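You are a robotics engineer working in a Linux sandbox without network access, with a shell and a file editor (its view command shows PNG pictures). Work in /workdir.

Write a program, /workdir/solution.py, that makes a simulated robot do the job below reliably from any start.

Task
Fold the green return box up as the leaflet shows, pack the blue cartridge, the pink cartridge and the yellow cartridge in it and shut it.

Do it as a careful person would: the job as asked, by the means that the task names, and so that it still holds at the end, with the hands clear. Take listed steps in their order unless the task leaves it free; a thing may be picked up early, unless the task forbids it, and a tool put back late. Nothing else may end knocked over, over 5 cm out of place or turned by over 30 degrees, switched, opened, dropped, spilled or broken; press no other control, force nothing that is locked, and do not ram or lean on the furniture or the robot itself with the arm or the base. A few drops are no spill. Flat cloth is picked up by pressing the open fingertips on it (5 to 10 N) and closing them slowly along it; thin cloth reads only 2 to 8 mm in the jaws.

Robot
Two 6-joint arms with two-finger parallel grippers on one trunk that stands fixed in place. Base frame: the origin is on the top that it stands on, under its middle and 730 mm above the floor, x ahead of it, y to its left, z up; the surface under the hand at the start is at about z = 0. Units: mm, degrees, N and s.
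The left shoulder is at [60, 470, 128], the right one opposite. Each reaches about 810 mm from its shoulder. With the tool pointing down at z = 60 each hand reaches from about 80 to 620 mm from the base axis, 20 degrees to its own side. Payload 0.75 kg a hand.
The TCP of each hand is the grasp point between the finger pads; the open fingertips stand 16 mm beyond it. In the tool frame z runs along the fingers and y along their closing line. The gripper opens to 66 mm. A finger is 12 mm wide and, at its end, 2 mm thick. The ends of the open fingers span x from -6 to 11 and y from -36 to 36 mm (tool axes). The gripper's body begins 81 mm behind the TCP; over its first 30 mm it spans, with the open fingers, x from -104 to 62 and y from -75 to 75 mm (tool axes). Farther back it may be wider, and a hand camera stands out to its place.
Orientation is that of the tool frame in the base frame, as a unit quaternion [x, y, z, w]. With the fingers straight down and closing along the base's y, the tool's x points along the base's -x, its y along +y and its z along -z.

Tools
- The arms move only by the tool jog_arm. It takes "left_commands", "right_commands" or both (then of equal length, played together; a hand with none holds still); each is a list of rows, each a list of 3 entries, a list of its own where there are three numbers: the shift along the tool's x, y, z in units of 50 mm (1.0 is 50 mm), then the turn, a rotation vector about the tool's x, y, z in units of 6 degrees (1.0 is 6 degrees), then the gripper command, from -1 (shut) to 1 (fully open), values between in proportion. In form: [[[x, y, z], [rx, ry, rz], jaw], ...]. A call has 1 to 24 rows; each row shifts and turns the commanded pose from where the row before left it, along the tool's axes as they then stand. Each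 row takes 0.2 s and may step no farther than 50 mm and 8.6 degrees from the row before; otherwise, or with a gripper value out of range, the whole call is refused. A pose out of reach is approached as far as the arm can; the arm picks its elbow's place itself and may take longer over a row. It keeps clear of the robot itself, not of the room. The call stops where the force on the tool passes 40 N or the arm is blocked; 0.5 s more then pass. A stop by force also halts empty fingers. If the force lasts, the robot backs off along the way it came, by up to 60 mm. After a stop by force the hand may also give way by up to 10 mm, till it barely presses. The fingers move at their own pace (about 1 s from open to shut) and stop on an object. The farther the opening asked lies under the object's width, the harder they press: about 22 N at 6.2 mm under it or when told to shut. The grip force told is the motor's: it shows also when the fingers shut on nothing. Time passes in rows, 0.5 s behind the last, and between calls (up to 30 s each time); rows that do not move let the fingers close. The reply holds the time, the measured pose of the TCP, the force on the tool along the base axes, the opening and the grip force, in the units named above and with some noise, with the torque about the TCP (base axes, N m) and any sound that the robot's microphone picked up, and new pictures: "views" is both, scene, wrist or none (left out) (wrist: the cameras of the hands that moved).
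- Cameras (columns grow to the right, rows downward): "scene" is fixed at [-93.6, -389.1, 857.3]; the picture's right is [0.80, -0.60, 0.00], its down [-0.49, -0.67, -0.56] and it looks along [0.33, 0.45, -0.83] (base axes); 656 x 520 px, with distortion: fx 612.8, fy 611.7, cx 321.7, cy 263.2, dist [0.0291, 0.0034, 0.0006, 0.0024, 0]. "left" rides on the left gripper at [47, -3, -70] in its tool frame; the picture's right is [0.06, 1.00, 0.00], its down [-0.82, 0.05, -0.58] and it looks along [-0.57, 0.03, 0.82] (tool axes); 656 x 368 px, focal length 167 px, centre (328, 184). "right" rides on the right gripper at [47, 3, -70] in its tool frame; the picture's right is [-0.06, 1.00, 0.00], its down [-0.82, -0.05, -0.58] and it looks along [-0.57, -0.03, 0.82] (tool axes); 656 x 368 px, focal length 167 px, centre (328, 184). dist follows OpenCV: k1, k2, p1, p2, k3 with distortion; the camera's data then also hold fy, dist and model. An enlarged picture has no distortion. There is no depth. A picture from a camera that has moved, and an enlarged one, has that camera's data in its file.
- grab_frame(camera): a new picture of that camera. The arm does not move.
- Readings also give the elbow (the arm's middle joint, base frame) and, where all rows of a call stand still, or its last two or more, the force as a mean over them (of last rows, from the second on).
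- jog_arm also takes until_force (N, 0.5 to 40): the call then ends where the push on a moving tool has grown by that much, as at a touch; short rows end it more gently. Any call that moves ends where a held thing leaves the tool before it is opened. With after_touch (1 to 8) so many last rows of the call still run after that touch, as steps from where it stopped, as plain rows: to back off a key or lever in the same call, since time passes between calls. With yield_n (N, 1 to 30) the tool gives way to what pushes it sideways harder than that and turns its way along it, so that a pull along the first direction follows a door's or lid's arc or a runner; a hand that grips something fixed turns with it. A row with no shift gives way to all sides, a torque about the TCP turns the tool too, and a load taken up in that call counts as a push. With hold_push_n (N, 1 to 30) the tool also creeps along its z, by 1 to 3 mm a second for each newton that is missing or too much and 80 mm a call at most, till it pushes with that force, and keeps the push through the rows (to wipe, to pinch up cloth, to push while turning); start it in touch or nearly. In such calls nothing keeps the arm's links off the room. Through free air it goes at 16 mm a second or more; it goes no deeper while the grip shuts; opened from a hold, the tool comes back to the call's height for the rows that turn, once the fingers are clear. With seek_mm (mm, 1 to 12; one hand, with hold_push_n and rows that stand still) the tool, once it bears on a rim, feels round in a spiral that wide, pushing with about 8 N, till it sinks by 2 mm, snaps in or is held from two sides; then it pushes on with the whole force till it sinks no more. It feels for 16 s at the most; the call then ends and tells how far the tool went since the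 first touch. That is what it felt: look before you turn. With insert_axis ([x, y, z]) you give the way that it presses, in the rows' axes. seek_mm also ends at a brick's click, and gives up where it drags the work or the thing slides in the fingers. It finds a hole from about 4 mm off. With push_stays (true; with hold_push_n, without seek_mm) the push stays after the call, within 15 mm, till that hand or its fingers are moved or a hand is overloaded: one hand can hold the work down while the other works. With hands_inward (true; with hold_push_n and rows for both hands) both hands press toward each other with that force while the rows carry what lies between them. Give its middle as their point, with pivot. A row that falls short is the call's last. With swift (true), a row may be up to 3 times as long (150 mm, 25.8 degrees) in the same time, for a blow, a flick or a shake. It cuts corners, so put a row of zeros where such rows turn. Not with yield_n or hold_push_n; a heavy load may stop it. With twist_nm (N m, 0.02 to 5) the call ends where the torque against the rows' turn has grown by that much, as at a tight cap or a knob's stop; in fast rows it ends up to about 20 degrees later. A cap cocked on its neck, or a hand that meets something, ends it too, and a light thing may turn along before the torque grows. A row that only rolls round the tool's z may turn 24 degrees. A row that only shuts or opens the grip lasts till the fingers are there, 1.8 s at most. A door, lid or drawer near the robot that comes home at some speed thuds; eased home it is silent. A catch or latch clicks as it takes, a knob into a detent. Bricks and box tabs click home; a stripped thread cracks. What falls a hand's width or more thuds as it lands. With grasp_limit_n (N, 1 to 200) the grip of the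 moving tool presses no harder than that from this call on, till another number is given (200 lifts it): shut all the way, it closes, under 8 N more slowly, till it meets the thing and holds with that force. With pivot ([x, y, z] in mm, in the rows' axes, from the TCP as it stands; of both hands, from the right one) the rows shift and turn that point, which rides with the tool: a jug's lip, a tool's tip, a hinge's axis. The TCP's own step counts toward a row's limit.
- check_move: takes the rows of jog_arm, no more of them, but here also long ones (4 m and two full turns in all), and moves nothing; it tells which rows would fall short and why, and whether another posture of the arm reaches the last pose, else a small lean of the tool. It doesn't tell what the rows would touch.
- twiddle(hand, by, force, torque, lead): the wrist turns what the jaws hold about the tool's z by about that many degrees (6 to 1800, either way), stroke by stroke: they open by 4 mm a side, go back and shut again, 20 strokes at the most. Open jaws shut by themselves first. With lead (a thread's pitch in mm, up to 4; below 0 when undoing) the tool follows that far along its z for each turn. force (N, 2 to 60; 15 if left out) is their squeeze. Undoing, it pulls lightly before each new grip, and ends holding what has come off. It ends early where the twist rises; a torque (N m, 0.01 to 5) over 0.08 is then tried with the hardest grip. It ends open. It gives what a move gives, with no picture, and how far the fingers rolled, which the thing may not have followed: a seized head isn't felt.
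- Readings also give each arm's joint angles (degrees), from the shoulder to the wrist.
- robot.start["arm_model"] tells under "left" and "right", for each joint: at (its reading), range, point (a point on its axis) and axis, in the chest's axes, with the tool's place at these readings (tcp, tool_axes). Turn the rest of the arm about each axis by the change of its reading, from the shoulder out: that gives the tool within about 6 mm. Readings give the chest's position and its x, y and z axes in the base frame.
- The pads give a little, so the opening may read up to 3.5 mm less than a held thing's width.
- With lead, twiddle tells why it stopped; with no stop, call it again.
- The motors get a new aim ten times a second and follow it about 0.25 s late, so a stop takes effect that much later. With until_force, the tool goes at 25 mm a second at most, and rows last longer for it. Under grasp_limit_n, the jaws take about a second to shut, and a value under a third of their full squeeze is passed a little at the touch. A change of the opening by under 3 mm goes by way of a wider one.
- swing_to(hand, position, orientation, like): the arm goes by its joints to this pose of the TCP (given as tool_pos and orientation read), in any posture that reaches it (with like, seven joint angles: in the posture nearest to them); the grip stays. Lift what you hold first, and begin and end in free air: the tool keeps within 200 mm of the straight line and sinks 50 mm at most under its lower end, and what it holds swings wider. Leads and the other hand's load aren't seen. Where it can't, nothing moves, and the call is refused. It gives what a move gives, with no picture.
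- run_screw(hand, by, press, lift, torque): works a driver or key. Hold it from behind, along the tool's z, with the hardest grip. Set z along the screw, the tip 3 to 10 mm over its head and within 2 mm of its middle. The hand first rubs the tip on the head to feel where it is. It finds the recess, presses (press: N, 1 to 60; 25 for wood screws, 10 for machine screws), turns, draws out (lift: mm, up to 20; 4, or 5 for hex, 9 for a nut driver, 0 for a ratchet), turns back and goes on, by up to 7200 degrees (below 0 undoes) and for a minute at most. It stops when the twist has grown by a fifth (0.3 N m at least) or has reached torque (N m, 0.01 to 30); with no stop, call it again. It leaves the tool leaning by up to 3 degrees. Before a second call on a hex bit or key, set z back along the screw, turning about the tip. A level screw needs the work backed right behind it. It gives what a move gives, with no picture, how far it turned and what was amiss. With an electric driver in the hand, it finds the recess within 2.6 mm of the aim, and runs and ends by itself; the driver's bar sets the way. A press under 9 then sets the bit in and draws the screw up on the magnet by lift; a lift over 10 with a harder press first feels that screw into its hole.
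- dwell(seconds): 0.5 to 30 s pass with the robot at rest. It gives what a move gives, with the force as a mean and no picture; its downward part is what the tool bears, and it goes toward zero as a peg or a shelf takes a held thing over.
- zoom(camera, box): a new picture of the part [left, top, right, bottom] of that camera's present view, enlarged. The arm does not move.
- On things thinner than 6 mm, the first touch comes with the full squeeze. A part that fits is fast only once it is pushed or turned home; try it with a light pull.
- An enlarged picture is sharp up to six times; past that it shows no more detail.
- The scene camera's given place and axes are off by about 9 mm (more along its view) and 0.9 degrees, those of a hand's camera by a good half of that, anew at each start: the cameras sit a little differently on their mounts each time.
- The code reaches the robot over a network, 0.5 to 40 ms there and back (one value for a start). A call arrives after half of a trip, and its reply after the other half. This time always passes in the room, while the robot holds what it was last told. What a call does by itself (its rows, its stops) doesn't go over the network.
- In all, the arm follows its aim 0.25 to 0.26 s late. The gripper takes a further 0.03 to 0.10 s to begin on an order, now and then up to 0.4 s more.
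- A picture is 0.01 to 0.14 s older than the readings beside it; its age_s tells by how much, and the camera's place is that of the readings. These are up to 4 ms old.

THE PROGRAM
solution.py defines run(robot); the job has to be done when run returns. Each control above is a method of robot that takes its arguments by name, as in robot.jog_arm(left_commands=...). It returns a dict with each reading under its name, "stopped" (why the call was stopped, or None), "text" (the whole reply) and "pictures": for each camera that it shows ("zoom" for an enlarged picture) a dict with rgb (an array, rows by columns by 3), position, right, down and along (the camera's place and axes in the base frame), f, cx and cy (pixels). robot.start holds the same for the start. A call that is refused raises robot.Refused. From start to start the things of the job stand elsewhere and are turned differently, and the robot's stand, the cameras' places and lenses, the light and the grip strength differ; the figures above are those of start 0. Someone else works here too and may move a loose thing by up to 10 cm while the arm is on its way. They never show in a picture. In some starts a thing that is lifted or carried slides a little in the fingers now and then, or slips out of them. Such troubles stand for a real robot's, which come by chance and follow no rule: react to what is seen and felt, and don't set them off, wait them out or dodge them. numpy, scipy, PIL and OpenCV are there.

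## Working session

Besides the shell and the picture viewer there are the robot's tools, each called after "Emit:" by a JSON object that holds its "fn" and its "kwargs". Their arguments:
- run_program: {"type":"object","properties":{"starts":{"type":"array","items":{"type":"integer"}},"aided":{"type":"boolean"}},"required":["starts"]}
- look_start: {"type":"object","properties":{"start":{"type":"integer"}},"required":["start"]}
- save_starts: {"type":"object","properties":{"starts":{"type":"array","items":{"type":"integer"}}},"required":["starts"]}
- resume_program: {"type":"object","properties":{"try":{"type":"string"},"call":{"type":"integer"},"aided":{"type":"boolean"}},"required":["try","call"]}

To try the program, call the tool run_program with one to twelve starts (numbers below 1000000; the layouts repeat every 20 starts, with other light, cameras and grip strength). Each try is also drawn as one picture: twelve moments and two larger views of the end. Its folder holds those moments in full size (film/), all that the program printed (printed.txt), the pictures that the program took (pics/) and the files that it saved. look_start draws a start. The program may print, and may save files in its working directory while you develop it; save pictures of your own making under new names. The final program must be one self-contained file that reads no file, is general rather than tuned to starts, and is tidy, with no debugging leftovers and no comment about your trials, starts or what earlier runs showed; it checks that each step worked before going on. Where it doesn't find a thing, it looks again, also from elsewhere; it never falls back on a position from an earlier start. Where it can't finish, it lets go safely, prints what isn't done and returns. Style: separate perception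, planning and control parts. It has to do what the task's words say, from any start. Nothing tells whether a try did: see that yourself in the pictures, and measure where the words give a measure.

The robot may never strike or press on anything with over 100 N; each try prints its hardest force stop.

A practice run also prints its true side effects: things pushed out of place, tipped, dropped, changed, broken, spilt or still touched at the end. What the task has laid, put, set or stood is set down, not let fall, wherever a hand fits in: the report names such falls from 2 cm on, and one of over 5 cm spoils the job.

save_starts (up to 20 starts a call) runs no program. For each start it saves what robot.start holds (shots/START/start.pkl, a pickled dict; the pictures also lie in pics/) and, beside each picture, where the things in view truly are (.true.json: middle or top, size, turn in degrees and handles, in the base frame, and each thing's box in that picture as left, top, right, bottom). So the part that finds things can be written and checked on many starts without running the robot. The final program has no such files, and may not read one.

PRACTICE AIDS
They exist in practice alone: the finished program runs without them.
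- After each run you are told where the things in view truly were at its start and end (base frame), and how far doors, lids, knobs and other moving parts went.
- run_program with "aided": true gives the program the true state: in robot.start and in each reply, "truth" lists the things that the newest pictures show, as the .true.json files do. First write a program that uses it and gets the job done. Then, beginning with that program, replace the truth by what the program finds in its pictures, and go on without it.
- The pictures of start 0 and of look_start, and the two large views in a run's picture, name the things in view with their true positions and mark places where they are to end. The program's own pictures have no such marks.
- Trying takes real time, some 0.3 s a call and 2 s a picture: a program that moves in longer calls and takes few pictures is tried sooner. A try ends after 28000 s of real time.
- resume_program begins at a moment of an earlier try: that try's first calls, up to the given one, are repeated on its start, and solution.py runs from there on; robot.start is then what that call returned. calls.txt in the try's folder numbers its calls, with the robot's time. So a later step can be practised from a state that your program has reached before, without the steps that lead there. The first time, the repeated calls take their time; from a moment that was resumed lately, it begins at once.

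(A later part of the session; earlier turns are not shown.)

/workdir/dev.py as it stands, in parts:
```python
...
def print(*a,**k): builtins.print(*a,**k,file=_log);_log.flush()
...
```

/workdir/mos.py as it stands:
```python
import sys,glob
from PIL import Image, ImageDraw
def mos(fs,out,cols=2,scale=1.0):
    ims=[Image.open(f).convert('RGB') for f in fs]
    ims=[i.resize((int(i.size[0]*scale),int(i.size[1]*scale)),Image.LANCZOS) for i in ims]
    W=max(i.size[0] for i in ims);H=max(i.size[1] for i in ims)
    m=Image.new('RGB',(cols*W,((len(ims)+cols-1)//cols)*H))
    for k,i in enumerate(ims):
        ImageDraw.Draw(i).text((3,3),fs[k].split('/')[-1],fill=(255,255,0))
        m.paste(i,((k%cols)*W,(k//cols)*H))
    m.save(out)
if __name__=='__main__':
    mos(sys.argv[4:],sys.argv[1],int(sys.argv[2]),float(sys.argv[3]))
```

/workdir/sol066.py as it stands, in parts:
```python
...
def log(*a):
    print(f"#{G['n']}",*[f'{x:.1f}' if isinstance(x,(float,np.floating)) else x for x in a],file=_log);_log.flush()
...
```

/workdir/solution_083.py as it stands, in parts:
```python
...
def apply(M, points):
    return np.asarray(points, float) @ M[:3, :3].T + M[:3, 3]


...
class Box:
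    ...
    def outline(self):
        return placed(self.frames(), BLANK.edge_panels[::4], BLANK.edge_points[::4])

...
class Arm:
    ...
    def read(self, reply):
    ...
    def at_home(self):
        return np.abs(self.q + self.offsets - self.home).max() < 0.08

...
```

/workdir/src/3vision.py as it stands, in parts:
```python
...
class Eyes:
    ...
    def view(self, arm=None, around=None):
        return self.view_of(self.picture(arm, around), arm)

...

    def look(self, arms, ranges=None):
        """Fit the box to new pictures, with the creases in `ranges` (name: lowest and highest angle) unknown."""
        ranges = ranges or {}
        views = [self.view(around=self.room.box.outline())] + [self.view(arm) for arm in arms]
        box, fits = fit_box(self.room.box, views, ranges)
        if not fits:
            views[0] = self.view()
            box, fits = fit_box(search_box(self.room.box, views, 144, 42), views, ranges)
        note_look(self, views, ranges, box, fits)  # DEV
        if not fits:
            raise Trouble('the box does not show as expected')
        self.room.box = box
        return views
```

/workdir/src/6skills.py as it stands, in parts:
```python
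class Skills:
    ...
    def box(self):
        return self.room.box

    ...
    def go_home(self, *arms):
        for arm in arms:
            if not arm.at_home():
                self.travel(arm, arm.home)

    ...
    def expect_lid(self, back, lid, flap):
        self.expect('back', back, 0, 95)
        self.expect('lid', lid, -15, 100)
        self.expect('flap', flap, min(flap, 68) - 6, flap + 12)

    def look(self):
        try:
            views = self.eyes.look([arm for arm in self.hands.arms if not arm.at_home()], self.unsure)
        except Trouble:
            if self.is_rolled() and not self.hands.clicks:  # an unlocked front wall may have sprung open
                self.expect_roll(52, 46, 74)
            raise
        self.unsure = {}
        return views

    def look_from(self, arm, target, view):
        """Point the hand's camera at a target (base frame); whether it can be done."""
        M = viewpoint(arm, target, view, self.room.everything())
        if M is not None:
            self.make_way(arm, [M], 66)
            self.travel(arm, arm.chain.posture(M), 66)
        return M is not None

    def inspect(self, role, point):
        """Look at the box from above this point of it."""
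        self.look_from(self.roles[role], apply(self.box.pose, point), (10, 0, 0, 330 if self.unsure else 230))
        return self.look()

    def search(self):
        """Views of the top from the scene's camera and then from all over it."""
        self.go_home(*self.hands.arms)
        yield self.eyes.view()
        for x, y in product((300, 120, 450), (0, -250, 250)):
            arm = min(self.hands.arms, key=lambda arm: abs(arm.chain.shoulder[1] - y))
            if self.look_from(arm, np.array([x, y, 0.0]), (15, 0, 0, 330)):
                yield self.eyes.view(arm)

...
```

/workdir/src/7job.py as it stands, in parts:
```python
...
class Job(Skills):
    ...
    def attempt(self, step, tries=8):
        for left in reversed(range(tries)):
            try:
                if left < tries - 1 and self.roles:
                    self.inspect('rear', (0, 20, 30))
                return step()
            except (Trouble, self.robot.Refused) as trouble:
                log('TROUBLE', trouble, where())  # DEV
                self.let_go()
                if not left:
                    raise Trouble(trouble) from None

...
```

```bash
cd /workdir && P=runs/083_start126/pics; python mos.py v/a.png 3 0.7 $P/969_zoom.png $P/970_right.png $P/971_scene.png $P/978_zoom.png $P/979_left.png $P/980_right.png $P/1030_zoom.png $P/1031_right.png $P/1032_scene.png; cat build; cat h2.py
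```

```text
#!/bin/bash
# ./build final | ./build "CHEAT=True;RESUME=('064',3);UPTO=5"
cd /workdir
if [ "$1" = final ]; then cat src/[1-7]*.py | grep -v '# DEV' > solution.py; else (cat src/[1-7]*.py devtail.py; echo "$1") > solution.py; fi
python -c "import ast;ast.parse(open('solution.py').read())"; python -m pyflakes solution.py 2>/dev/null | head
arm=j.roles['front'];rear=j.roles['rear']
j.room.box=j.box.moved(planar(231,68,-2.9)).folded(dict(front=86,top=76,inner=103));j.unsure={}
for a in j.hands.arms: a.anchor()
j.room.cartridges={}
for k in range(2):
    arm, flip = j.approach(SQUEEZE);log('before',tabs())
    j.go(arm, SQUEEZE.poses(flip)[1], step=10, free=True)
    j.squeeze(arm, flip);log('after',tabs())
j.lock(0);log(tabs())
```

View /workdir/v/a.png

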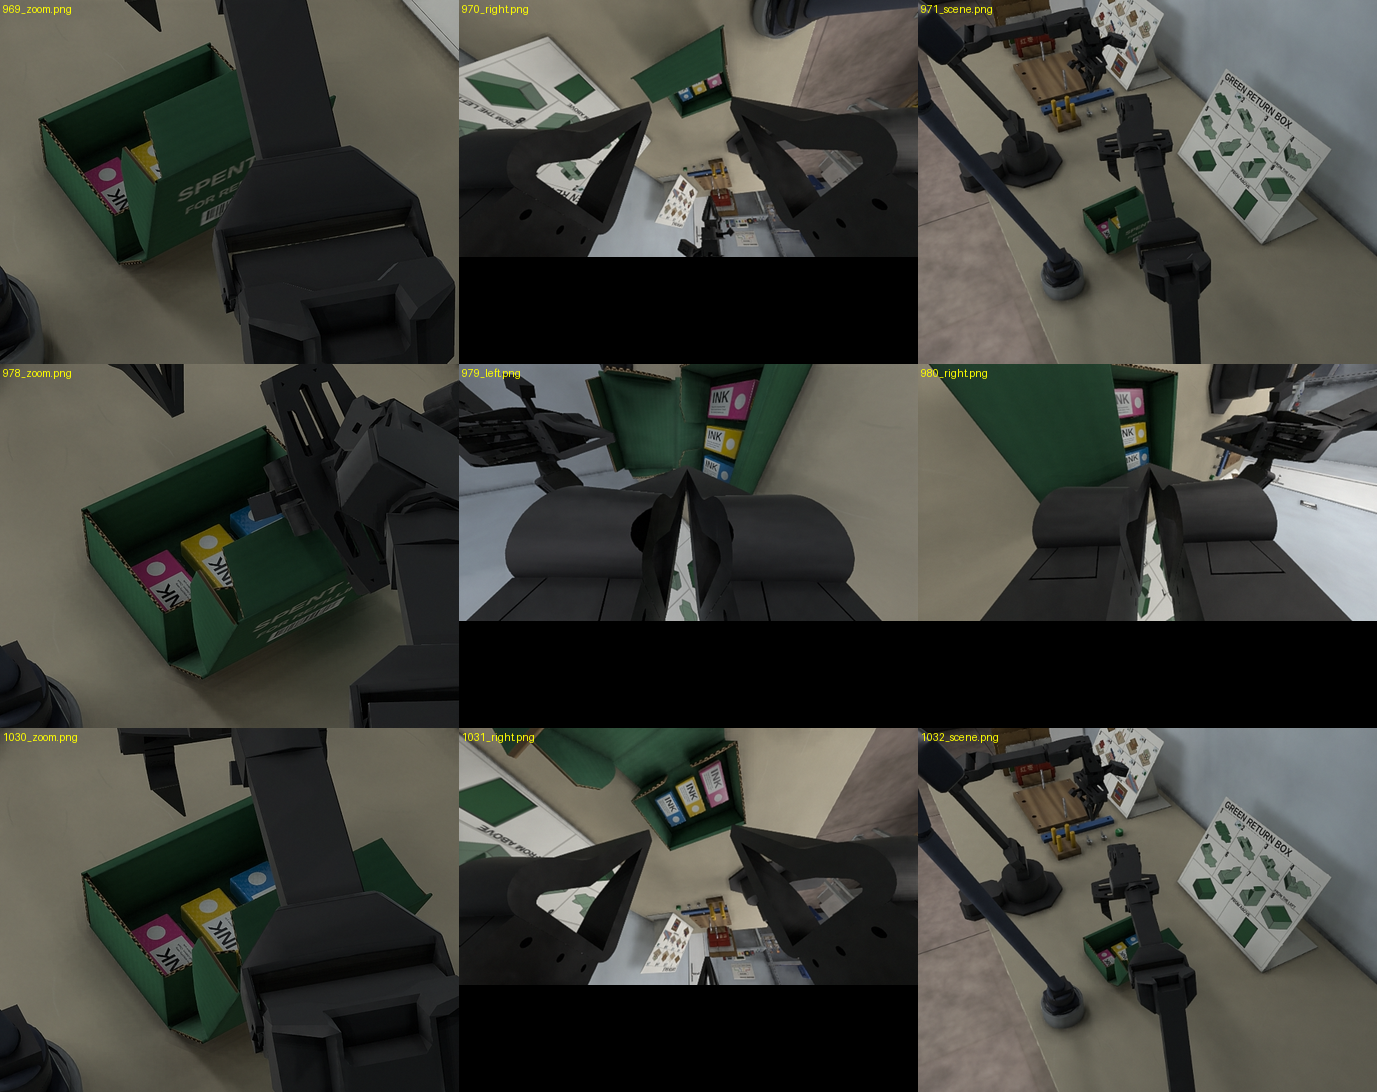

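```bash
cd /workdir && ./lg 081_start106 | grep -a -n -E "under|pushed|lowered|swept|risen|tuck|shut|TROUBLE" | cut -c1-260 | tail -30; for s in 100 101 107 108 109; do echo == $s; ./lg 081_start$s | grep -a -E "lowered|swept|risen|tuck \[" | cut -c1-230 | tail -6; done; grep -n "def tucking" -A16 src/4plan.py; grep -n "def tucked_flap" -A8 src/4plan.py; grep -n "def lid_pushing" -A14 src/4plan.py; grep -n "RIM_PIN" src/4plan.py; ls runs/081_start106 | tr '\n' ' ' | cut -c1-1500
```

```text
111:#774 under [-2. -0.4 -0.6] F[[-2 0 13] [0 -1 -5]] 
112:#776 pushed [-3.4 0.7 0.5] 
134:#887 under [0.5 0.8 0.6] F[[-2 2 14] [1 0 -4]] 
135:#889 pushed [-1. 2. -1.5] 
136:#892 lowered [-1.3 2.4 -0.4] F[[2 -4 -2] [-2 -6 2]] 
137:#894 swept [-2.8 -5.7 6.9] [-1.6 0.7 -3. ] F[[-2 8 -2] [-1 -4 7]] 
138:#895 risen [-2.2 -6.7 10.9] [-1.6 -1. -8.8] F[[1 1 -10] [0 -6 9]] 
139:#896 tuck [59.5 63. ] [-2.7 -2.6 4.9] [-2. -1.6 -10.9] F[[0 1 -1] [-2 -7 8]] 
141:#900 tuck [66.5 70. ] [-2.7 -4.7 7.3] [-1.7 -3.4 -14.4] F[[5 -4 -7] [-2 -7 9]] 
143:#904 tuck [73.5 77. ] [-3.3 -5.4 8.5] [-2.4 -4.1 -21.8] F[[4 -6 -2] [-2 -10 15]] 
145:#908 TROUBLE the flap has not gone in tuck:2061<shut:2239<attempt:2112
149:#936 under [0.5 1.1 1.3] F[[0 -2 14] [-1 -6 0]] 
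150:#937 pushed [-1.3 0.5 -2.2] 
151:#940 lowered [-1.2 2.9 2.8] F[[4 -3 -1] [-2 -7 2]] 
152:#942 swept [-2.9 -4.1 3.7] [-1.2 2. 2.1] F[[-2 6 -2] [-1 -7 4]] 
153:#943 risen [-2.9 -2.8 -0.6] [-1.2 1.8 1.8] F[[-1 1 -4] [-1 -5 2]] 
154:#944 tuck [59.5 63. ] [-2.8 -2. 0.1] [-1.3 1.4 1.9] F[[0 0 3] [-2 -7 1]] 
155:#945 tuck [66.5 70. ] [-1.9 -0.8 0.3] [-1.3 1.4 2.1] F[[3 -4 -3] [-3 -7 1]] 
156:#946 tuck [73.5 77. ] [-1.9 -2. 0.6] [-1.4 1.3 2.6] F[[1 -3 -2] [-2 -9 2]] 
157:#950 shut [56.9 56.9] 
159:#960 CK9 shut the lid clock 1510 real 1644 
== 100
#918 lowered [-0.5 -1. -0.9] F[[-2 6 1] [3 4 -2]] 
#920 swept [-2.5 3.9 3.1] [-0.6 -0.1 -1.3] F[[-2 6 4] [-2 -7 -2]] 
#921 risen [-2. 1.5 1. ] [-0.6 0.2 -1.6] F[[-2 6 2] [-1 -2 -4]] 
#922 tuck [59.5 63. ] [-2.1 -0.6 -0.6] [-0.9 -0.7 -0.8] F[[-3 6 1] [0 0 2]] 
#923 tuck [66.5 70. ] [-1.6 -0.6 -0.1] [-0.8 -1.1 -0.4] F[[-2 7 2] [2 4 -2]] 
#924 tuck [73.5 77. ] [-2.6 -0. -1.1] [-0.9 -1.6 0.2] F[[-2 8 2] [1 4 -1]] 
== 101
#855 lowered [0.1 -1.2 0.8] F[[0 7 0] [3 3 -2]] 
#857 swept [-1.1 3.4 2.6] [-0. 0.1 -0.7] F[[-1 7 4] [-3 -6 -3]] 
#858 risen [0.3 1.8 0.4] [-0. 0.3 -0.8] F[[-1 6 2] [-1 -2 -5]] 
#859 tuck [59.5 63. ] [-0.4 0.6 -0.1] [0.1 -1.9 0.2] F[[-2 8 2] [0 0 3]] 
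#860 tuck [66.5 70. ] [-0.1 0.2 -0.5] [0.2 -1.2 -0.9] F[[-2 8 2] [2 4 -2]] 
#861 tuck [73.5 77. ] [-0.8 1.3 -1.2] [0.3 -1.8 -1.3] F[[-3 9 1] [3 4 -4]] 
== 107
#882 lowered [-0.9 -2.5 0.4] F[[-2 7 1] [4 5 -2]] 
#884 swept [-3.1 3.7 2.9] [-1.1 -1.7 0.6] F[[-1 7 2] [-3 -7 -2]] 
#885 risen [-3.8 2.2 1.8] [-1.1 -1.5 0.4] F[[0 5 2] [0 -1 -5]] 
#886 tuck [59.5 63. ] [-4.2 3.2 0.6] [-0.9 -1. 0.7] F[[-2 7 1] [0 0 3]] 
#887 tuck [66.5 70. ] [-3.5 2.7 -0.9] [-1.1 -1.4 0.1] F[[-3 6 2] [3 4 -1]] 
#888 tuck [73.5 77. ] [-3. 3.1 -0.7] [-1.1 -2.2 1.1] F[[-2 8 2] [4 3 -1]] 
== 108
#888 lowered [-1.9 -0.6 1.4] F[[-2 7 1] [2 4 -2]] 
#890 swept [2.2 3.3 6.1] [-2.2 0.4 0.1] F[[-2 6 3] [-3 -7 -2]] 
#891 risen [2.5 2.3 5. ] [-2.2 0.6 -0.1] F[[-1 4 2] [-1 -1 -4]] 
#892 tuck [59.5 63. ] [2.2 1.1 2.7] [-2.2 -0.9 0.7] F[[-3 8 1] [0 0 3]] 
#893 tuck [66.5 70. ] [1.6 0.6 2.1] [-2.3 -1.4 0.4] F[[-4 8 2] [2 5 0]] 
#894 tuck [73.5 77. ] [2.1 0.6 2.6] [-2.4 -1.9 0.8] F[[-2 7 2] [2 4 -2]] 
== 109
#912 lowered [2.6 -1. 1.3] F[[0 7 1] [3 4 -2]] 
#914 swept [1.2 1.7 3.9] [2.6 -0.3 1.3] F[[0 6 4] [-2 -7 -2]] 
#915 risen [1.4 1.2 2.1] [2.6 -0.1 1.1] F[[1 5 2] [0 -1 -4]] 
#916 tuck [59.5 63. ] [0.8 -0.6 -0. ] [2.6 -1. 2.1] F[[-1 8 1] [-1 -1 3]] 
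#917 tuck [66.5 70. ] [1.6 -0.2 0.8] [2.8 -0.5 1.4] F[[-2 7 2] [2 5 -2]] 
#918 tuck [73.5 77. ] [0.6 -0.6 1.1] [3.3 -0.7 0.3] F[[-2 8 2] [2 4 -1]] 
191:def tucking(flip, lid, flap, out=0.0, below=-5.0):
192-    """A fingertip leads the flap's edge, staying above the front wall."""
193-    _, y, z = on_lid(90, lid) + PANELS['flap'].width * backward(90 + lid + flap)[0]
194-    height = max(RIM + 1.5, z - below)
195-    return tool((0, y - 2 - out + 0.35 * max(0, z - height) - 0.4 * max(0, lid - 69), height), lean(0, 45), flip * Y)
196-
197-
198-STROKES = {
199-    'sides': [make(name) for name in SIDES for make in (pry_stroke, fold_stroke, fold_holder)],
200-    'ears': [make(name) for name in EARS for make in (ear_stroke, ear_holder)],
201-    'roll': [pry_stroke('inner'), FLOOR_PIN, brake_stroke(), CUP, LOCK],
202-    'lid': [make(name) for name in ('flap', *WINGS) for make in (pry_stroke, fold_stroke, fold_holder)] +
203-           [RIM_PIN, lift_stroke(), push_stroke()],
204-}
205-
206-
207-def stroke_spheres(place, stroke):
185:def tucked_flap(lid):
186-    """The flap's angle at which its edge hangs inside the front wall, steeply enough to slide off a finger."""
187-    edge = np.interp(lid, (54, 72), (-22, -43))
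188-    return 180 - lid - np.degrees(np.arcsin((on_lid(90, lid)[1] - edge) / PANELS['flap'].width))
189-
190-
191-def tucking(flip, lid, flap, out=0.0, below=-5.0):
192-    """A fingertip leads the flap's edge, staying above the front wall."""
193-    _, y, z = on_lid(90, lid) + PANELS['flap'].width * backward(90 + lid + flap)[0]
171:def lid_pushing(flip, back, lid, out=0.0, up=0.0):
172-    """The shut fingers push the lid from behind: with their flank on its end while it is low, then with their tips."""
173-    slope = back + lid
174-    along, normal = lean(0, -np.interp(slope, (120, 180), (48, 30))), backward(slope)[1]
175-    if slope < 62:
176-        return tool(on_lid(back, lid) + 1.5 * normal + (0, out, up), along, flip * Y, (2.5, -13 * flip, -7))
177-    return tool(on_lid(back, lid, 75) + 2 * normal + (0, out, up), along, flip * Y)
178-
179-
180-def push_stroke(back=20.0, lid=-2.0):
181-    return Stroke('rear', 0, lambda flip: [lid_pushing(flip, back, lid, 40, 60), lid_pushing(flip, back - 5, lid, 32),
182-                                           lid_pushing(flip, 90, 18), lid_pushing(flip, 90, 90)])
183-
184-
185-def tucked_flap(lid):
148:RIM_PIN = pin_stroke('front', -51, RIM, 55)
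203:           [RIM_PIN, lift_stroke(), push_stroke()],
calls.txt cart0000blue.pk cart0000pink.pk cart0000yellow.pk cart0003blue.pk cart0003pink.pk cart0003yellow.pk cart0034blue.pk cart0034pink.pk cart0034yellow.pk cart0036blue.pk cart0040blue.pk cart0054blue.pk cart0056yellow.pk cart0060yellow.pk cart0075yellow.pk cart0522yellow.pk cart0526yellow.pk cart0542yellow.pk cart0789blue.pk cart0792blue.pk cart0808blue.pk cart0816pink.pk cart0822pink.pk cart0837pink.pk cart0845yellow.pk cart0849yellow.pk cart0866yellow.pk cart0870blue.pk cart0870pink.pk cart0870yellow.pk ck0.pk ck1.pk ck2.pk ck3.pk ck4.pk ck5.pk ck6.pk ck7.pk ck8.pk ck9.pk film film.png log.txt look0079.pk look0090.pk look0110.pk look0114.pk look0127.pk look0185.pk look0204.pk look0207.pk look0226.pk look0229.pk look0234.pk look0257.pk look0264.pk look0269.pk look0292.pk look0298.pk look0303.pk look0323.pk look0329.pk look0334.pk look0357.pk look0363.pk look0368.pk look0388.pk look0394.pk look0399.pk look0418.pk look0424.pk look0443.pk look0447.pk look0452.pk look0474.pk look0510.pk look0546.pk look0557.pk look0561.pk look0578.pk look0582.pk look0587.pk look0606.pk look0612.pk look0632.pk look0635.pk look0654.pk look0657.pk look0662.pk look0682.pk look0689.pk look0695.pk look0718.pk look0725.pk look0730.pk look0752.pk look0758.pk look0764.pk look0781.pk look0787.pk look0812.pk look0842.pk look0870.pk look0874.pk look0879.pk look0920.pk look0923.pk look0928.pk look0959.pk pics printed.txt shot0004.pk shot0007.pk shot0009.pk shot0012.pk shot0015.pk shot0017.pk shot0021.pk
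```

```bash
cd /workdir && cat src/5hands.py; cat devtail.py
```

```text
# ---------------------------------------------------------------- control

class Arm:
    """What is known of one arm: its calibration, its goal and the command that the robot holds."""

    def __init__(self, start, hand):
        self.hand = hand
        self.chain = Chain(start, hand)
        self.home = choose_home(self.chain, np.array(start['pictures']['scene']['position']))
        self.offsets = np.zeros(6)
        self.opening = 66.0
        self.load = None
        self.ground = 1.5
        self.read(start)
        self.restart()

    def read(self, reply):
        self.reading = pose(Rotation.from_quat(reply[self.hand + '_orientation']).as_matrix(),
                            reply[self.hand + '_tool_pos'])
        joints = np.radians(reply[self.hand + '_joint angles'])[Chain.USED]
        solved = self.chain.solve(self.reading, joints)
        self.measured = joints if solved is None else solved
        self.width = reply[self.hand + '_gripper_width']
        self.squeeze = reply[self.hand + '_grasp_force']

    def restart(self):
        """Take up the state in which the robot's command is the measured pose."""
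        self.command = self.reading
        self.q = self.measured.copy()
        self.aim = self.q.copy()
        self.play = np.zeros(6)
        self.trim = np.zeros(6)
        self.push = np.zeros(3)

    def anchor(self):
        """Work out afresh, from where the arm has come to rest in free air, which command the robot holds."""
        lead, band = self.chain.loading(self.measured, np.zeros(3))
        self.command = self.chain.forward(self.measured + lead + self.play * band)
        self.trim = np.zeros(6)

    @property
    def goal(self):
        return self.chain.forward(self.q + self.offsets)

    @property
    def actual(self):
        return self.chain.forward(self.measured + self.offsets)

    @property
    def miss(self):
        """From where the fingertips are to where they should be."""
        return apply(self.goal, TIP) - apply(self.actual, TIP)

    def tip_heights(self):
        return apply(self.actual, [(2.5, -self.width / 2, 16), (2.5, self.width / 2, 16)])[:, 2]

    def spheres(self):
        return self.chain.spheres(self.measured + self.offsets, self.width)

    def at_home(self):
        return np.abs(self.q + self.offsets - self.home).max() < 0.08

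    def joints_along(self, poses):
        path = self.chain.along(poses, self.q + self.offsets)
        if path is None:
            raise Trouble(f'the {self.hand} arm cannot reach there')
        return [q - self.offsets for q in path]

    def rows_through(self, poses):
        """The rows that take the command through these poses."""
        strides = [inverse(A) @ B for A, B in zip([self.command] + poses, poses)]
        return [[(stride[:3, 3] / 50).tolist(), (np.degrees(rotvec(stride[:3, :3])) / 6).tolist(),
                 float(self.opening / 33 - 1)] for stride in strides]

    def command_for(self, q, push):
        """Take q as the next goal; the pose to command, with sag, friction and the push allowed for."""
        lead, band = self.chain.loading(q, push)
        self.play = np.clip(self.play + 3 * (q + lead - self.aim) / band, -1, 1)
        self.q, self.aim, self.push = q, q + lead, push
        return self.chain.forward(self.aim + self.play * band + self.trim)


class Hands:
    """Moves the two arms. Poses and forces are given in the base frame."""

    def __init__(self, robot):
        self.robot = robot
        self.arms = [Arm(robot.start, hand) for hand in HANDS]
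        self.clicks = 0

    def other(self, arm):
        return self.arms[1 - self.arms.index(arm)]

    def take(self, reply):
        self.clicks += sum(line.count('click') for line in reply['text'].split('\n') if 'heard' in line)
        for arm in self.arms:
            arm.read(reply)

    def send(self, commands, **options):
        """Play commanded poses (arm: list). Card that slides between the jaws is no reason to stop."""
        slides = 0
        while any(map(len, commands.values())):
            reply = self.robot.jog_arm(**{arm.hand + '_commands': arm.rows_through(poses[:24])
                                          for arm, poses in commands.items()}, **options)
            self.take(reply)
            slid = re.search(r'row (\d+).*left the tool', reply['stopped'] or '')
            if slid and slides < 6 and not any(arm.load for arm in commands):
                slides += 1
                ways = [[arm.reading] + poses[int(slid[1]) - 1:] for arm, poses in commands.items()]
                commands = dict(zip(commands, self.divided([list(zip(way, way[1:])) for way in ways], 48, 8.3)))
                for arm in commands:
                    arm.command = arm.reading
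                continue
            shortfalls = re.findall(r'short by ([\d.]+) mm and ([\d.]+) degrees', reply['text'])
            if reply['stopped'] or np.any(np.array(shortfalls, float).reshape(-1, 2) > (3.5, 6)):
                for arm in commands:
                    arm.restart()
                raise Blocked(reply['stopped'] or 'a move fell short')
            for arm, poses in commands.items():
                arm.command = poses[:24][-1]
            commands = {arm: poses[24:] for arm, poses in commands.items()}

    def follow(self, paths, push=None):
        """Play joint paths of equal length (arm: list) while each arm's push goes over to the one given."""
        legs = []
        for arm, path in paths.items():
            pushes = np.linspace(arm.push, (push or {}).get(arm, arm.push), len(path) + 1)[1:]
            poses = [arm.command] + [arm.command_for(q, force) for q, force in zip(path, pushes)]
            legs.append(list(zip(poses, poses[1:])))
        self.send(dict(zip(paths, self.divided(legs, 48, 8.3))))

    @staticmethod
    def divided(ways, step, angle, least=1):
        """Lists of legs (from, to), cut into equally many poses no farther apart than given."""
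        poses = [[] for _ in ways]
        for legs in zip(*ways):
            parts = max(least, int(max(max(d / step, a / angle) for d, a in (apart(*leg) for leg in legs))) + 1)
            for sequence, (A, B) in zip(poses, legs):
                sequence += [between(A, B, (k + 1) / parts) for k in range(parts)]
        return poses

    def move(self, ways, step=20, angle=5, rows=1, push=None, free=False):
        """Move in straight lines through poses (arm: list); `free` says that nothing is touched on the way."""
        legs = [list(zip([arm.goal] + way, way)) for arm, way in ways.items()]
        paths = np.array([[arm.q, *arm.joints_along(poses)]
                          for arm, poses in zip(ways, self.divided(legs, step, angle, rows))]).swapaxes(0, 1)
        paths = np.concatenate([np.linspace(a, b, int(np.abs(b - a).max() / np.radians(12)) + 2)[1:]
                                for a, b in zip(paths, paths[1:])])
        self.follow(dict(zip(ways, paths.swapaxes(0, 1))), push)
        if free:
            for arm in ways:
                arm.trim += 0.35 * (arm.q - arm.measured)

    def swing(self, arm, route):
        """Go by the joints through free air."""
        pace, path = np.radians([4, 4, 5, 7, 7, 7.5]), [arm.q]
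        for q in np.array(route) - arm.offsets:
            path += list(np.linspace(path[-1], q, int(np.abs((q - path[-1]) / pace).max()) + 3)[1:])
        self.follow({arm: path[1:]}, {arm: np.zeros(3)})
        if np.linalg.norm(arm.miss) > 6 or np.abs(arm.trim).max() > np.radians(1.2):
            arm.anchor()
            self.follow({arm: [arm.q] * 2})

    def settle(self, arm, within=1.0):
        """Correct what the joints' friction has left, till the fingertips are at their goal."""
        for _ in range(4):
            if np.linalg.norm(arm.miss) < within:
                return
            error = arm.q - arm.measured
            band = arm.chain.loading(arm.q, arm.push)[1]
            wrong = np.abs(error) > np.radians(0.07)
            same = wrong & (error * arm.play > 0)
            arm.trim = arm.trim + np.where(same, 0.9 * error, 0)
            arm.play = np.where(wrong & ~same, 0.75 * np.sign(error), arm.play)
            self.send({arm: [arm.chain.forward(arm.aim + arm.play * band + arm.trim)] * 2})

    def press(self, arm, force, travel=12):
        """Push down with this force and go on till the fingertips bear on something; whether they do."""
        lowest = arm.goal[2, 3] - travel
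        for _ in range(8):
            before = apply(arm.actual, TIP)
            self.follow({arm: [arm.q] * 3}, {arm: -force * UP})
            ahead = arm.miss[2]
            arm.q = arm.joints_along([shift(z=-ahead) @ arm.goal])[0]
            if abs(ahead) < 0.8 and np.linalg.norm(apply(arm.actual, TIP) - before) < 1.5:
                return True
            if arm.goal[2, 3] < lowest:
                break
        return False

    def rise(self, arm, height):
        """Stop pushing and lift the fingertips straight up to this height."""
        self.move({arm: [shift(z=4) @ arm.goal]}, rows=2, push={arm: np.zeros(3)})
        self.move({arm: [shift(z=max(0, height - apply(arm.goal, TIP)[2])) @ arm.goal]})

    def grip(self, arm, opening, limit=200):
        arm.opening = opening
        self.send({arm: [arm.command] * 2}, grasp_limit_n=limit)

    def wait(self, seconds):
        self.take(self.robot.dwell(seconds=seconds))




# ================= DEV
import pickle,time,traceback,os
np.set_printoptions(precision=1,suppress=True,linewidth=250)
_log=open('log.txt','w');_txt=open('texts.txt','w');G=dict(n=0,truth={},t0=time.time(),clock=0,k=0,last={})
def log(*a):
    print(f"#{G['n']}",*[f'{x:.1f}' if isinstance(x,(float,np.floating)) else x for x in a],file=_log);_log.flush()
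def where(): return '<'.join(f'{f.name}:{f.lineno}' for f in traceback.extract_tb(__import__('sys').exc_info()[2])[::-1][:5])
TN={'front':'front wall','top':'wall top','inner':'inner wall','back':'back wall','flap':'lid flap','right wing':'right lid wing','left wing':'left lid wing'}
AB={n:''.join(w[0] for w in TN.get(n,n).split()).upper() for n in NAMES}
class Counted:
    def __init__(s,robot): s._r=robot;s.start=robot.start;s.Refused=robot.Refused;s.note(robot.start)
    def note(s,r):
        G['f']=[r[h+'_contact_force'] for h in HANDS] if 'left_contact_force' in r else G.get('f');G['last']={t['name']:t for t in r.get('truth',[])};G['truth'].update({k:{**t,'n':G['n']} for k,t in G['last'].items()});G['clock']=r.get('clock',G['clock'])
    def __getattr__(s,k):
        f=getattr(s._r,k)
        def g(**kw):
            r=f(**kw);G['n']+=1;s.note(r)
            _txt.write(f"--{G['n']} {k} "+' / '.join(l for l in r.get('text','').split('\n') if not l.startswith(('left_','right_','chest','clock','truth','left joints','right joints')))[:500]+'\n');_txt.flush()
            o=[l[:150] for l in r.get('text','').split('\n') if 'heard' in l or 'short' in l]
            if o or r.get('stopped'): log('  !',r.get('stopped'),o)
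            return r
        return g
def true_box():
    T=G['truth'];b=T.get('green return box')
    if b: return Box(planar(*b['centre'][:2],b['yaw']),{n:T['green return box '+TN.get(n,n)]['now'] for n in NAMES if 'green return box '+TN.get(n,n) in T})
def truth_now():
    b=true_box()
    return '' if b is None else f"T[{b.pose[0,3]:.0f} {b.pose[1,3]:.0f} {yaw_of(b.pose):.0f}{' TILT%d'%G['truth']['green return box']['tilt'] if G['truth']['green return box']['tilt'] else ''}] "+' '.join(f'{AB[n]}{b[n]:.0f}' for n in NAMES if abs(b[n])>2 and abs(b[n]-90)>1.5)
def tabs():
    b=true_box()
    if b is None: return ''
    f,w,i=b['front'],b['top'],b['inner']
    return 'WT%.1f sum%.1f y%.2f z%.2f boxz%.0f tilt%d'%(w,w+i,-58.2*cosd(f)-6.6*cosd(f+w)-60.2*cosd(f+w+i),1.5+58.2*sind(f)+6.6*sind(f+w)+60.2*sind(f+w+i),G['truth']['green return box']['centre'][2],G['truth']['green return box']['tilt'])
def forces(): return 'F'+str(np.round(G['f']).astype(int).tolist()).replace(',','')
def snap(j):
    j.eyes.picture(around=j.box.outline());[j.eyes.picture(a) for a in j.hands.arms];log('  snap')
def plain(o):
    if isinstance(o,Box): return ('Box',o.pose,o.angles)
    if isinstance(o,Cartridge): return ('Cartridge',o.pose,o.size)
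    if isinstance(o,dict): return {k:plain(v) for k,v in o.items()}
    return o
def unplain(o):
    if isinstance(o,tuple) and isinstance(o[0],str): return globals()[o[0]](*o[1:])
    if isinstance(o,dict): return {k:unplain(v) for k,v in o.items()}
    return o
_vinit=View.__init__
def _vi(s,picture,camera,screens=(),light=0): _vinit(s,picture,camera,screens,light);s.picture=picture;s.screens=screens;s.light=light
View.__init__=_vi
def packv(v): return ({**{k:x for k,x in v.picture.items() if k!='rgb'},'png':cv2.imencode('.jpg',np.ascontiguousarray(v.picture['rgb'][...,::-1]),[cv2.IMWRITE_JPEG_QUALITY,97,cv2.IMWRITE_JPEG_SAMPLING_FACTOR,cv2.IMWRITE_JPEG_SAMPLING_FACTOR_444])[1],"screens":v.screens,"light":v.light},v.camera)
def note_look(e,views,ranges,box,fits):
    t=true_box();pickle.dump(dict(views=[packv(v) for v in views],ranges=ranges,prior=plain(e.room.box),est=plain(box),truth=plain(t)),open(f"look{G['n']:04d}.pk",'wb'))
    f,m=support(box,views);o=f"  look{len(views)} {f:.0f}/{m:.0f}{'' if fits else ' NOFIT'}"
    if t:
        d=inverse(t.pose)@box.pose;o+=f' d[{d[0,3]:.1f} {d[1,3]:.1f} {yaw_of(d):.1f}] '+' '.join(f'{AB[n]}{box[n]:.0f}/{t[n]:.0f}' for n in NAMES if n in ranges or abs(box[n]-t[n])>6)
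        if CHEAT:
            if apart(t.pose,box.pose)[0]>3 or apart(t.pose,box.pose)[1]>1.5: box.pose=t.pose;o+=' CHEAT'
            box.angles.update({n:t[n] for n in NAMES if abs(box[n]-t[n])>4})
    else: o+=f' [{box.pose[0,3]:.0f} {box.pose[1,3]:.0f} {yaw_of(box.pose):.1f}] '+' '.join(f'{AB[n]}{box[n]:.0f}' for n in ranges)
    log(o)
def note_cartridge(e,colour,views,error,c):
    t=G['truth'].get(colour+' cartridge');pickle.dump(dict(views=[packv(v) for v in views],colour=colour,truth=t),open(f"cart{G['n']:04d}{colour}.pk",'wb'))
    if c is None: log('  cart',colour,'none')
    else: log('  cart',colour,error,c.pose[:2,3].round(),c.size[2],*(['d',c.pose[:2,3]-t['centre'][:2],wrap(yaw_of(c.pose)-t['yaw'],180)] if t else []))
def note_shot(e,arm,picture,edges):
    G.setdefault('shots',[]).append((arm.hand[0] if arm else 's')+(str(len(edges.panels)) if edges else '-'))
    pickle.dump(dict(views=[packv(e.view_of(picture,arm))],prior=plain(e.room.box),truth=plain(true_box())),open(f"shot{G['n']:04d}.pk",'wb'))
def note_calibration(e,misfits,sound):
    t=true_box();log('calib',sound,' '.join(G.pop('shots')),np.array(misfits),*e.errors.values(),*([e.room.box.pose[:2,3]-t.pose[:2,3],wrap(yaw_of(e.room.box.pose)-yaw_of(t.pose))] if t else []))
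def state(j):
    return dict(start={k:v for k,v in j.robot.start.items()},G=G,arms=[plain({k:v for k,v in a.__dict__.items() if k!='chain'}) for a in j.hands.arms],clicks=j.hands.clicks,room=plain(j.room.__dict__),errors=j.eyes.errors,
        roles={k:a.hand for k,a in j.roles.items()},job=plain({k:v for k,v in j.__dict__.items() if k not in('robot','room','hands','eyes','roles')}))
def run(robot):
    rb=Counted(robot);first=0
    if RESUME:
        S,R_=min(((pickle.load(open(glob_one(f'/workdir/runs/{r[0]}/ck{r[1]}.pk'),'rb')),r) for r in (RESUME if isinstance(RESUME,list) else [RESUME])),key=lambda o:abs(o[0]['G']['clock']-robot.start['clock']))
        G.update(S['G'],t0=time.time());rb.start=S['start'];first=R_[1]+1
        if len(R_)>2: globals()['UPTO']=R_[2]
    j=Job(rb)
    if RESUME:
        for a,d in zip(j.hands.arms,S['arms']): a.__dict__.update(unplain(d))
        j.hands.clicks=S['clicks'];j.room.__dict__.update(unplain(S['room']));j.eyes.errors=S['errors'];j.roles={k:j.hands.arms[HANDS.index(h)] for k,h in S['roles'].items()};j.__dict__.update({k:v if k=='unsure' else unplain(v) for k,v in S['job'].items()})
    if HOOK:
        for a in j.hands.arms: a.read(robot.start);a.restart();a.opening=a.width
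        exec(open('/workdir/'+HOOK).read(),{**globals(),'j':j,'self':j});return
    for i,(name,step) in list(enumerate(j.steps()))[first:UPTO+1]:
        try: j.attempt(step,**TRIES)
        except Trouble as e: log('STOPPED',name,e);print('Stopped',name,e);return
        except Exception: log(traceback.format_exc());raise
        pickle.dump(state(j),open(f'ck{i}.pk','wb'));log(f"CK{i} {name} clock {G['clock']:.0f} real {time.time()-G['t0']:.0f}",truth_now())
    print('done')
def glob_one(p):
    import glob;return sorted(glob.glob(p))[0]
HOOK=None;SNAP=False;CHEAT=False;RESUME=None;UPTO=99;TRIES={}
```

```bash
cd /workdir
cp -r src src_083 && cat ed.py && python - <<'E'
import re
def sub(f,a,b):
    s=open(f).read();assert s.count(a)==1,(f,a,s.count(a));open(f,'w').write(s.replace(a,b))
sub('src/3vision.py','''    def look(self, arms, ranges=None):
        """Fit the box to new pictures, with the creases in `ranges` (name: lowest and highest angle) unknown."""
        ranges = ranges or {}
        views = [self.view(around=self.room.box.outline())] + [self.view(arm) for arm in arms]
''','''    def look(self, arms, ranges, earlier=()):
        """Fit the box to new pictures, with the creases in `ranges` (name: lowest and highest angle) unknown."""
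        views = [self.view(around=self.room.box.outline()), *map(self.view, arms), *earlier]
''')
sub('src/6skills.py','''    def look(self):
        try:
            views = self.eyes.look([arm for arm in self.hands.arms if not arm.at_home()], self.unsure)
''','''    def look(self, earlier=()):
        try:
            views = self.eyes.look([arm for arm in self.hands.arms if not arm.at_home()], self.unsure, earlier)
''')
sub('src/6skills.py','''    def search(self):
''','''    def review(self, shift_by):
        """Look at the box with each hand in turn, and with the scene's camera once both are out of its way."""
        if self.box['back'] > 12:
            self.expect_lid(self.box['back'], self.box['lid'], self.box['flap'])
        views = []
        for arm in self.hands.arms:
            if self.look_from(arm, apply(self.box.pose, (0, shift_by, 30)), (10, 0, 0, 330 if self.unsure else 230)):
                views.append(self.eyes.view(arm))
            self.go_home(arm)
        self.look(views)

    def search(self):
''')
sub('src/6skills.py','def review(self, shift_by):','def review(self, y):')
sub('src/6skills.py','(0, shift_by, 30)','(0, y, 30)')
sub('src/7job.py','''                    self.inspect('rear', (0, 20, 30))
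''','''                    self.review((20, -30, 60)[left % 3])
''')
E
grep -n "eyes.look\|def viewpoint" -A1 src/*.py; grep -n "def viewpoint" -A22 src/4plan.py; ./lg 081_start106 | grep -a -E "CK|TROUBLE|look" | tail -14 | cut -c1-200; grep -n -E "^(87[0-9]|90[0-9]) " runs/081_start106/calls.txt | tr '\n' '|'
```

```text
import glob,sys
def R(a,b,n=1):
    fs=[f for f in sorted(glob.glob('/workdir/src/[1-7]*.py')) if a in open(f).read()]
    c=sum(open(f).read().count(a) for f in fs)
    if c!=n: print('!! count',c,'for',a[:70]);return
    for f in fs: s=open(f).read();open(f,'w').write(s.replace(a,b))
def B(start,end,new):
    fs=[f for f in sorted(glob.glob('/workdir/src/[1-7]*.py')) if start in open(f).read()]
    if len(fs)!=1: print('!! files',len(fs),start);return
    s=open(fs[0]).read();i=s.index(start);j=s.index(end,i+1) if end else len(s);open(fs[0],'w').write(s[:i]+new+s[j:])
src/4plan.py:407:def viewpoint(arm, target, view, obstacles):
src/4plan.py-408-    """A pose from which the hand's camera sees the target, or None. A view gives the tool's lean outward and
--
src/6skills.py:84:            views = self.eyes.look([arm for arm in self.hands.arms if not arm.at_home()], self.unsure, earlier)
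src/6skills.py-85-        except Trouble:
407:def viewpoint(arm, target, view, obstacles):
408-    """A pose from which the hand's camera sees the target, or None. A view gives the tool's lean outward and
409-    sideways, its roll and the camera's distance."""
410-    outward, sideways, roll, distance = view[:4]
411-    radial = unit((target - arm.chain.shoulder) * (1, 1, 0))
412-    side = np.cross(UP, radial)
413-    for more in (0, 12, -12, 24, -24, 36):
414-        along = np.tan(np.radians(min(outward + more, 60))) * radial + np.tan(np.radians(sideways)) * side - UP
415-        M = tool(target, along, side * cosd(roll) + radial * sind(roll), (47 - 0.16 * distance, 0, distance - 70))
416-        if clearance(arm, [M], 66, obstacles)[0] > 35:
417-            return M
418-    return None
419-
420-
421-def grasping(flip, pitch):
422-    """The jaws span a cartridge's width, leaning along it by `pitch`."""
423-    return tool((0, 0, 6.5), lean(pitch, 0), flip * Y)
424-
425-
426-def setting_down(place, grip, tilt=0.0):
427-    """The hand's poses over and at the place, where the cartridge stands on one edge if it is tilted."""
428-    low = shift(z=20 * abs(sind(tilt))) @ turn(place[:3, 0], tilt, place[:3, 3]) @ place @ grip
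429-    return [low @ shift(z=-85), low]
#783 CK7 raise the back wall clock 1222 real 1333 
#787 look3 890/205 [210 60 -176.7] 
#812 look3 921/259 [210 60 -176.7] 
#842 look2 736/232 [210 61 -176.7] 
#870 look2 679/279 [210 61 -176.7] 
#870 CK8 pack the cartridges clock 1348 real 1453 
#874 look2 532/223 [209 61 -176.5] 
#879 look3 691/296 [210 60 -176.7] 
#908 TROUBLE the flap has not gone in tuck:2061<shut:2239<attempt:2112
#920 look2 643/247 [210 91 -177.1] BW48 L31 LF75
#923 look2 565/290 [210 91 -177.1] 
#928 look3 754/399 [210 90 -177.3] 
#959 look2 581/330 [210 93 -177.1] BW87 L90 LF74
#960 CK9 shut the lid clock 1510 real 1644 
870:870 1348.2 s grab_frame|871:871 1352.3 s jog_arm|872:872 1354.9 s jog_arm|873:873 1355.0 s zoom|874:874 1355.1 s grab_frame|875:875 1356.2 s jog_arm|876:876 1359.9 s jog_arm|877:877 1360.0 s zoom|878:878 1360.1 s grab_frame|879:879 1360.1 s grab_frame|900:900 1390.4 s jog_arm|901:901 1390.5 s zoom|902:902 1390.5 s grab_frame|903:903 1390.5 s grab_frame|904:904 1391.5 s jog_arm|905:905 1391.6 s zoom|906:906 1391.6 s grab_frame|907:907 1391.6 s grab_frame|908:908 1393.6 s jog_arm|909:909 1394.7 s jog_arm|
```

```bash
cd /workdir && python - <<'E'
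import glob,re
for f in sorted(glob.glob('runs/0[78][0-9]_start*/log.txt')):
    if int(f[5:8])<78: continue
    rows=[]
    for l in open(f,errors='ignore'):
        m=re.match(r'#\d+ (swept|risen|tuck) ',l)
        if m:
            v=re.findall(r'\[([-\d. ]+)\]',l)
            v=[list(map(float,x.split())) for x in v]
            if m[1]=='tuck': v=v[1:]
            rows.append(f'{v[0][2]:.0f}/{v[1][2]:.0f}')
    if rows: print(f[5:-8],' '.join(rows))
E
ls runs/081_start106/pics | sort -n | tail -32 | grep png | tr '\n' ' '
```

```text
078_start16 5/-1 5/-2 1/-1 2/-1 -1/1
079_start64 6/-1 4/-1 1/-0 0/1 -0/1
079_start65 4/1 2/1 1/1 2/0 1/-1
079_start68 7/-4 11/-10 4/-10 4/-9 3/-5
079_start70 6/-1 7/-1 2/-2 3/-1 2/-1
079_start71 9/-2 7/-4 3/-3 5/-5 1/-1
079_start73 8/-5 5/-8 2/-6 4/-6 2/-3
079_start75 3/1 0/1 -1/1 -1/1 -1/2
079_start76 3/-1 0/-1 -2/-1 -1/1 -1/2
079_start77 3/-2 2/-2 0/0 1/1 2/2
079_start78 5/-1 5/-1 1/-1 1/-1 0/-2
079_start79 6/-2 6/-2 2/-2 1/1 1/2
081_start100 3/-1 1/-2 -1/-1 -0/-0 -1/0
081_start101 3/-1 0/-1 -0/0 -0/-1 -1/-1
081_start102 4/0 3/0 2/0 3/-0 3/-0
081_start106 7/-3 11/-9 5/-11 7/-14 8/-22 4/2 -1/2 0/2 0/2 1/3
081_start107 3/1 2/0 1/1 -1/0 -1/1
081_start108 6/0 5/-0 3/1 2/0 3/1
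081_start109 4/1 2/1 -0/2 1/1 1/0
081_start110 3/-2 4/-2 1/-1 1/-1 1/-2
081_start112 3/-1 2/-1 0/0 -2/0 -2/-1
081_start114 4/-2 5/-2 2/-1 2/-1 1/-1
081_start115 6/-5 10/-10 3/-10 2/-6 1/-3
960_zoom.png 961_left.png 962_right.png 964_zoom.png 965_left.png 966_right.png 977_zoom.png 978_right.png 979_scene.png 981_zoom.png 982_right.png 985_zoom.png 986_left.png 987_right.png 1018_zoom.png 1019_left.png 
```

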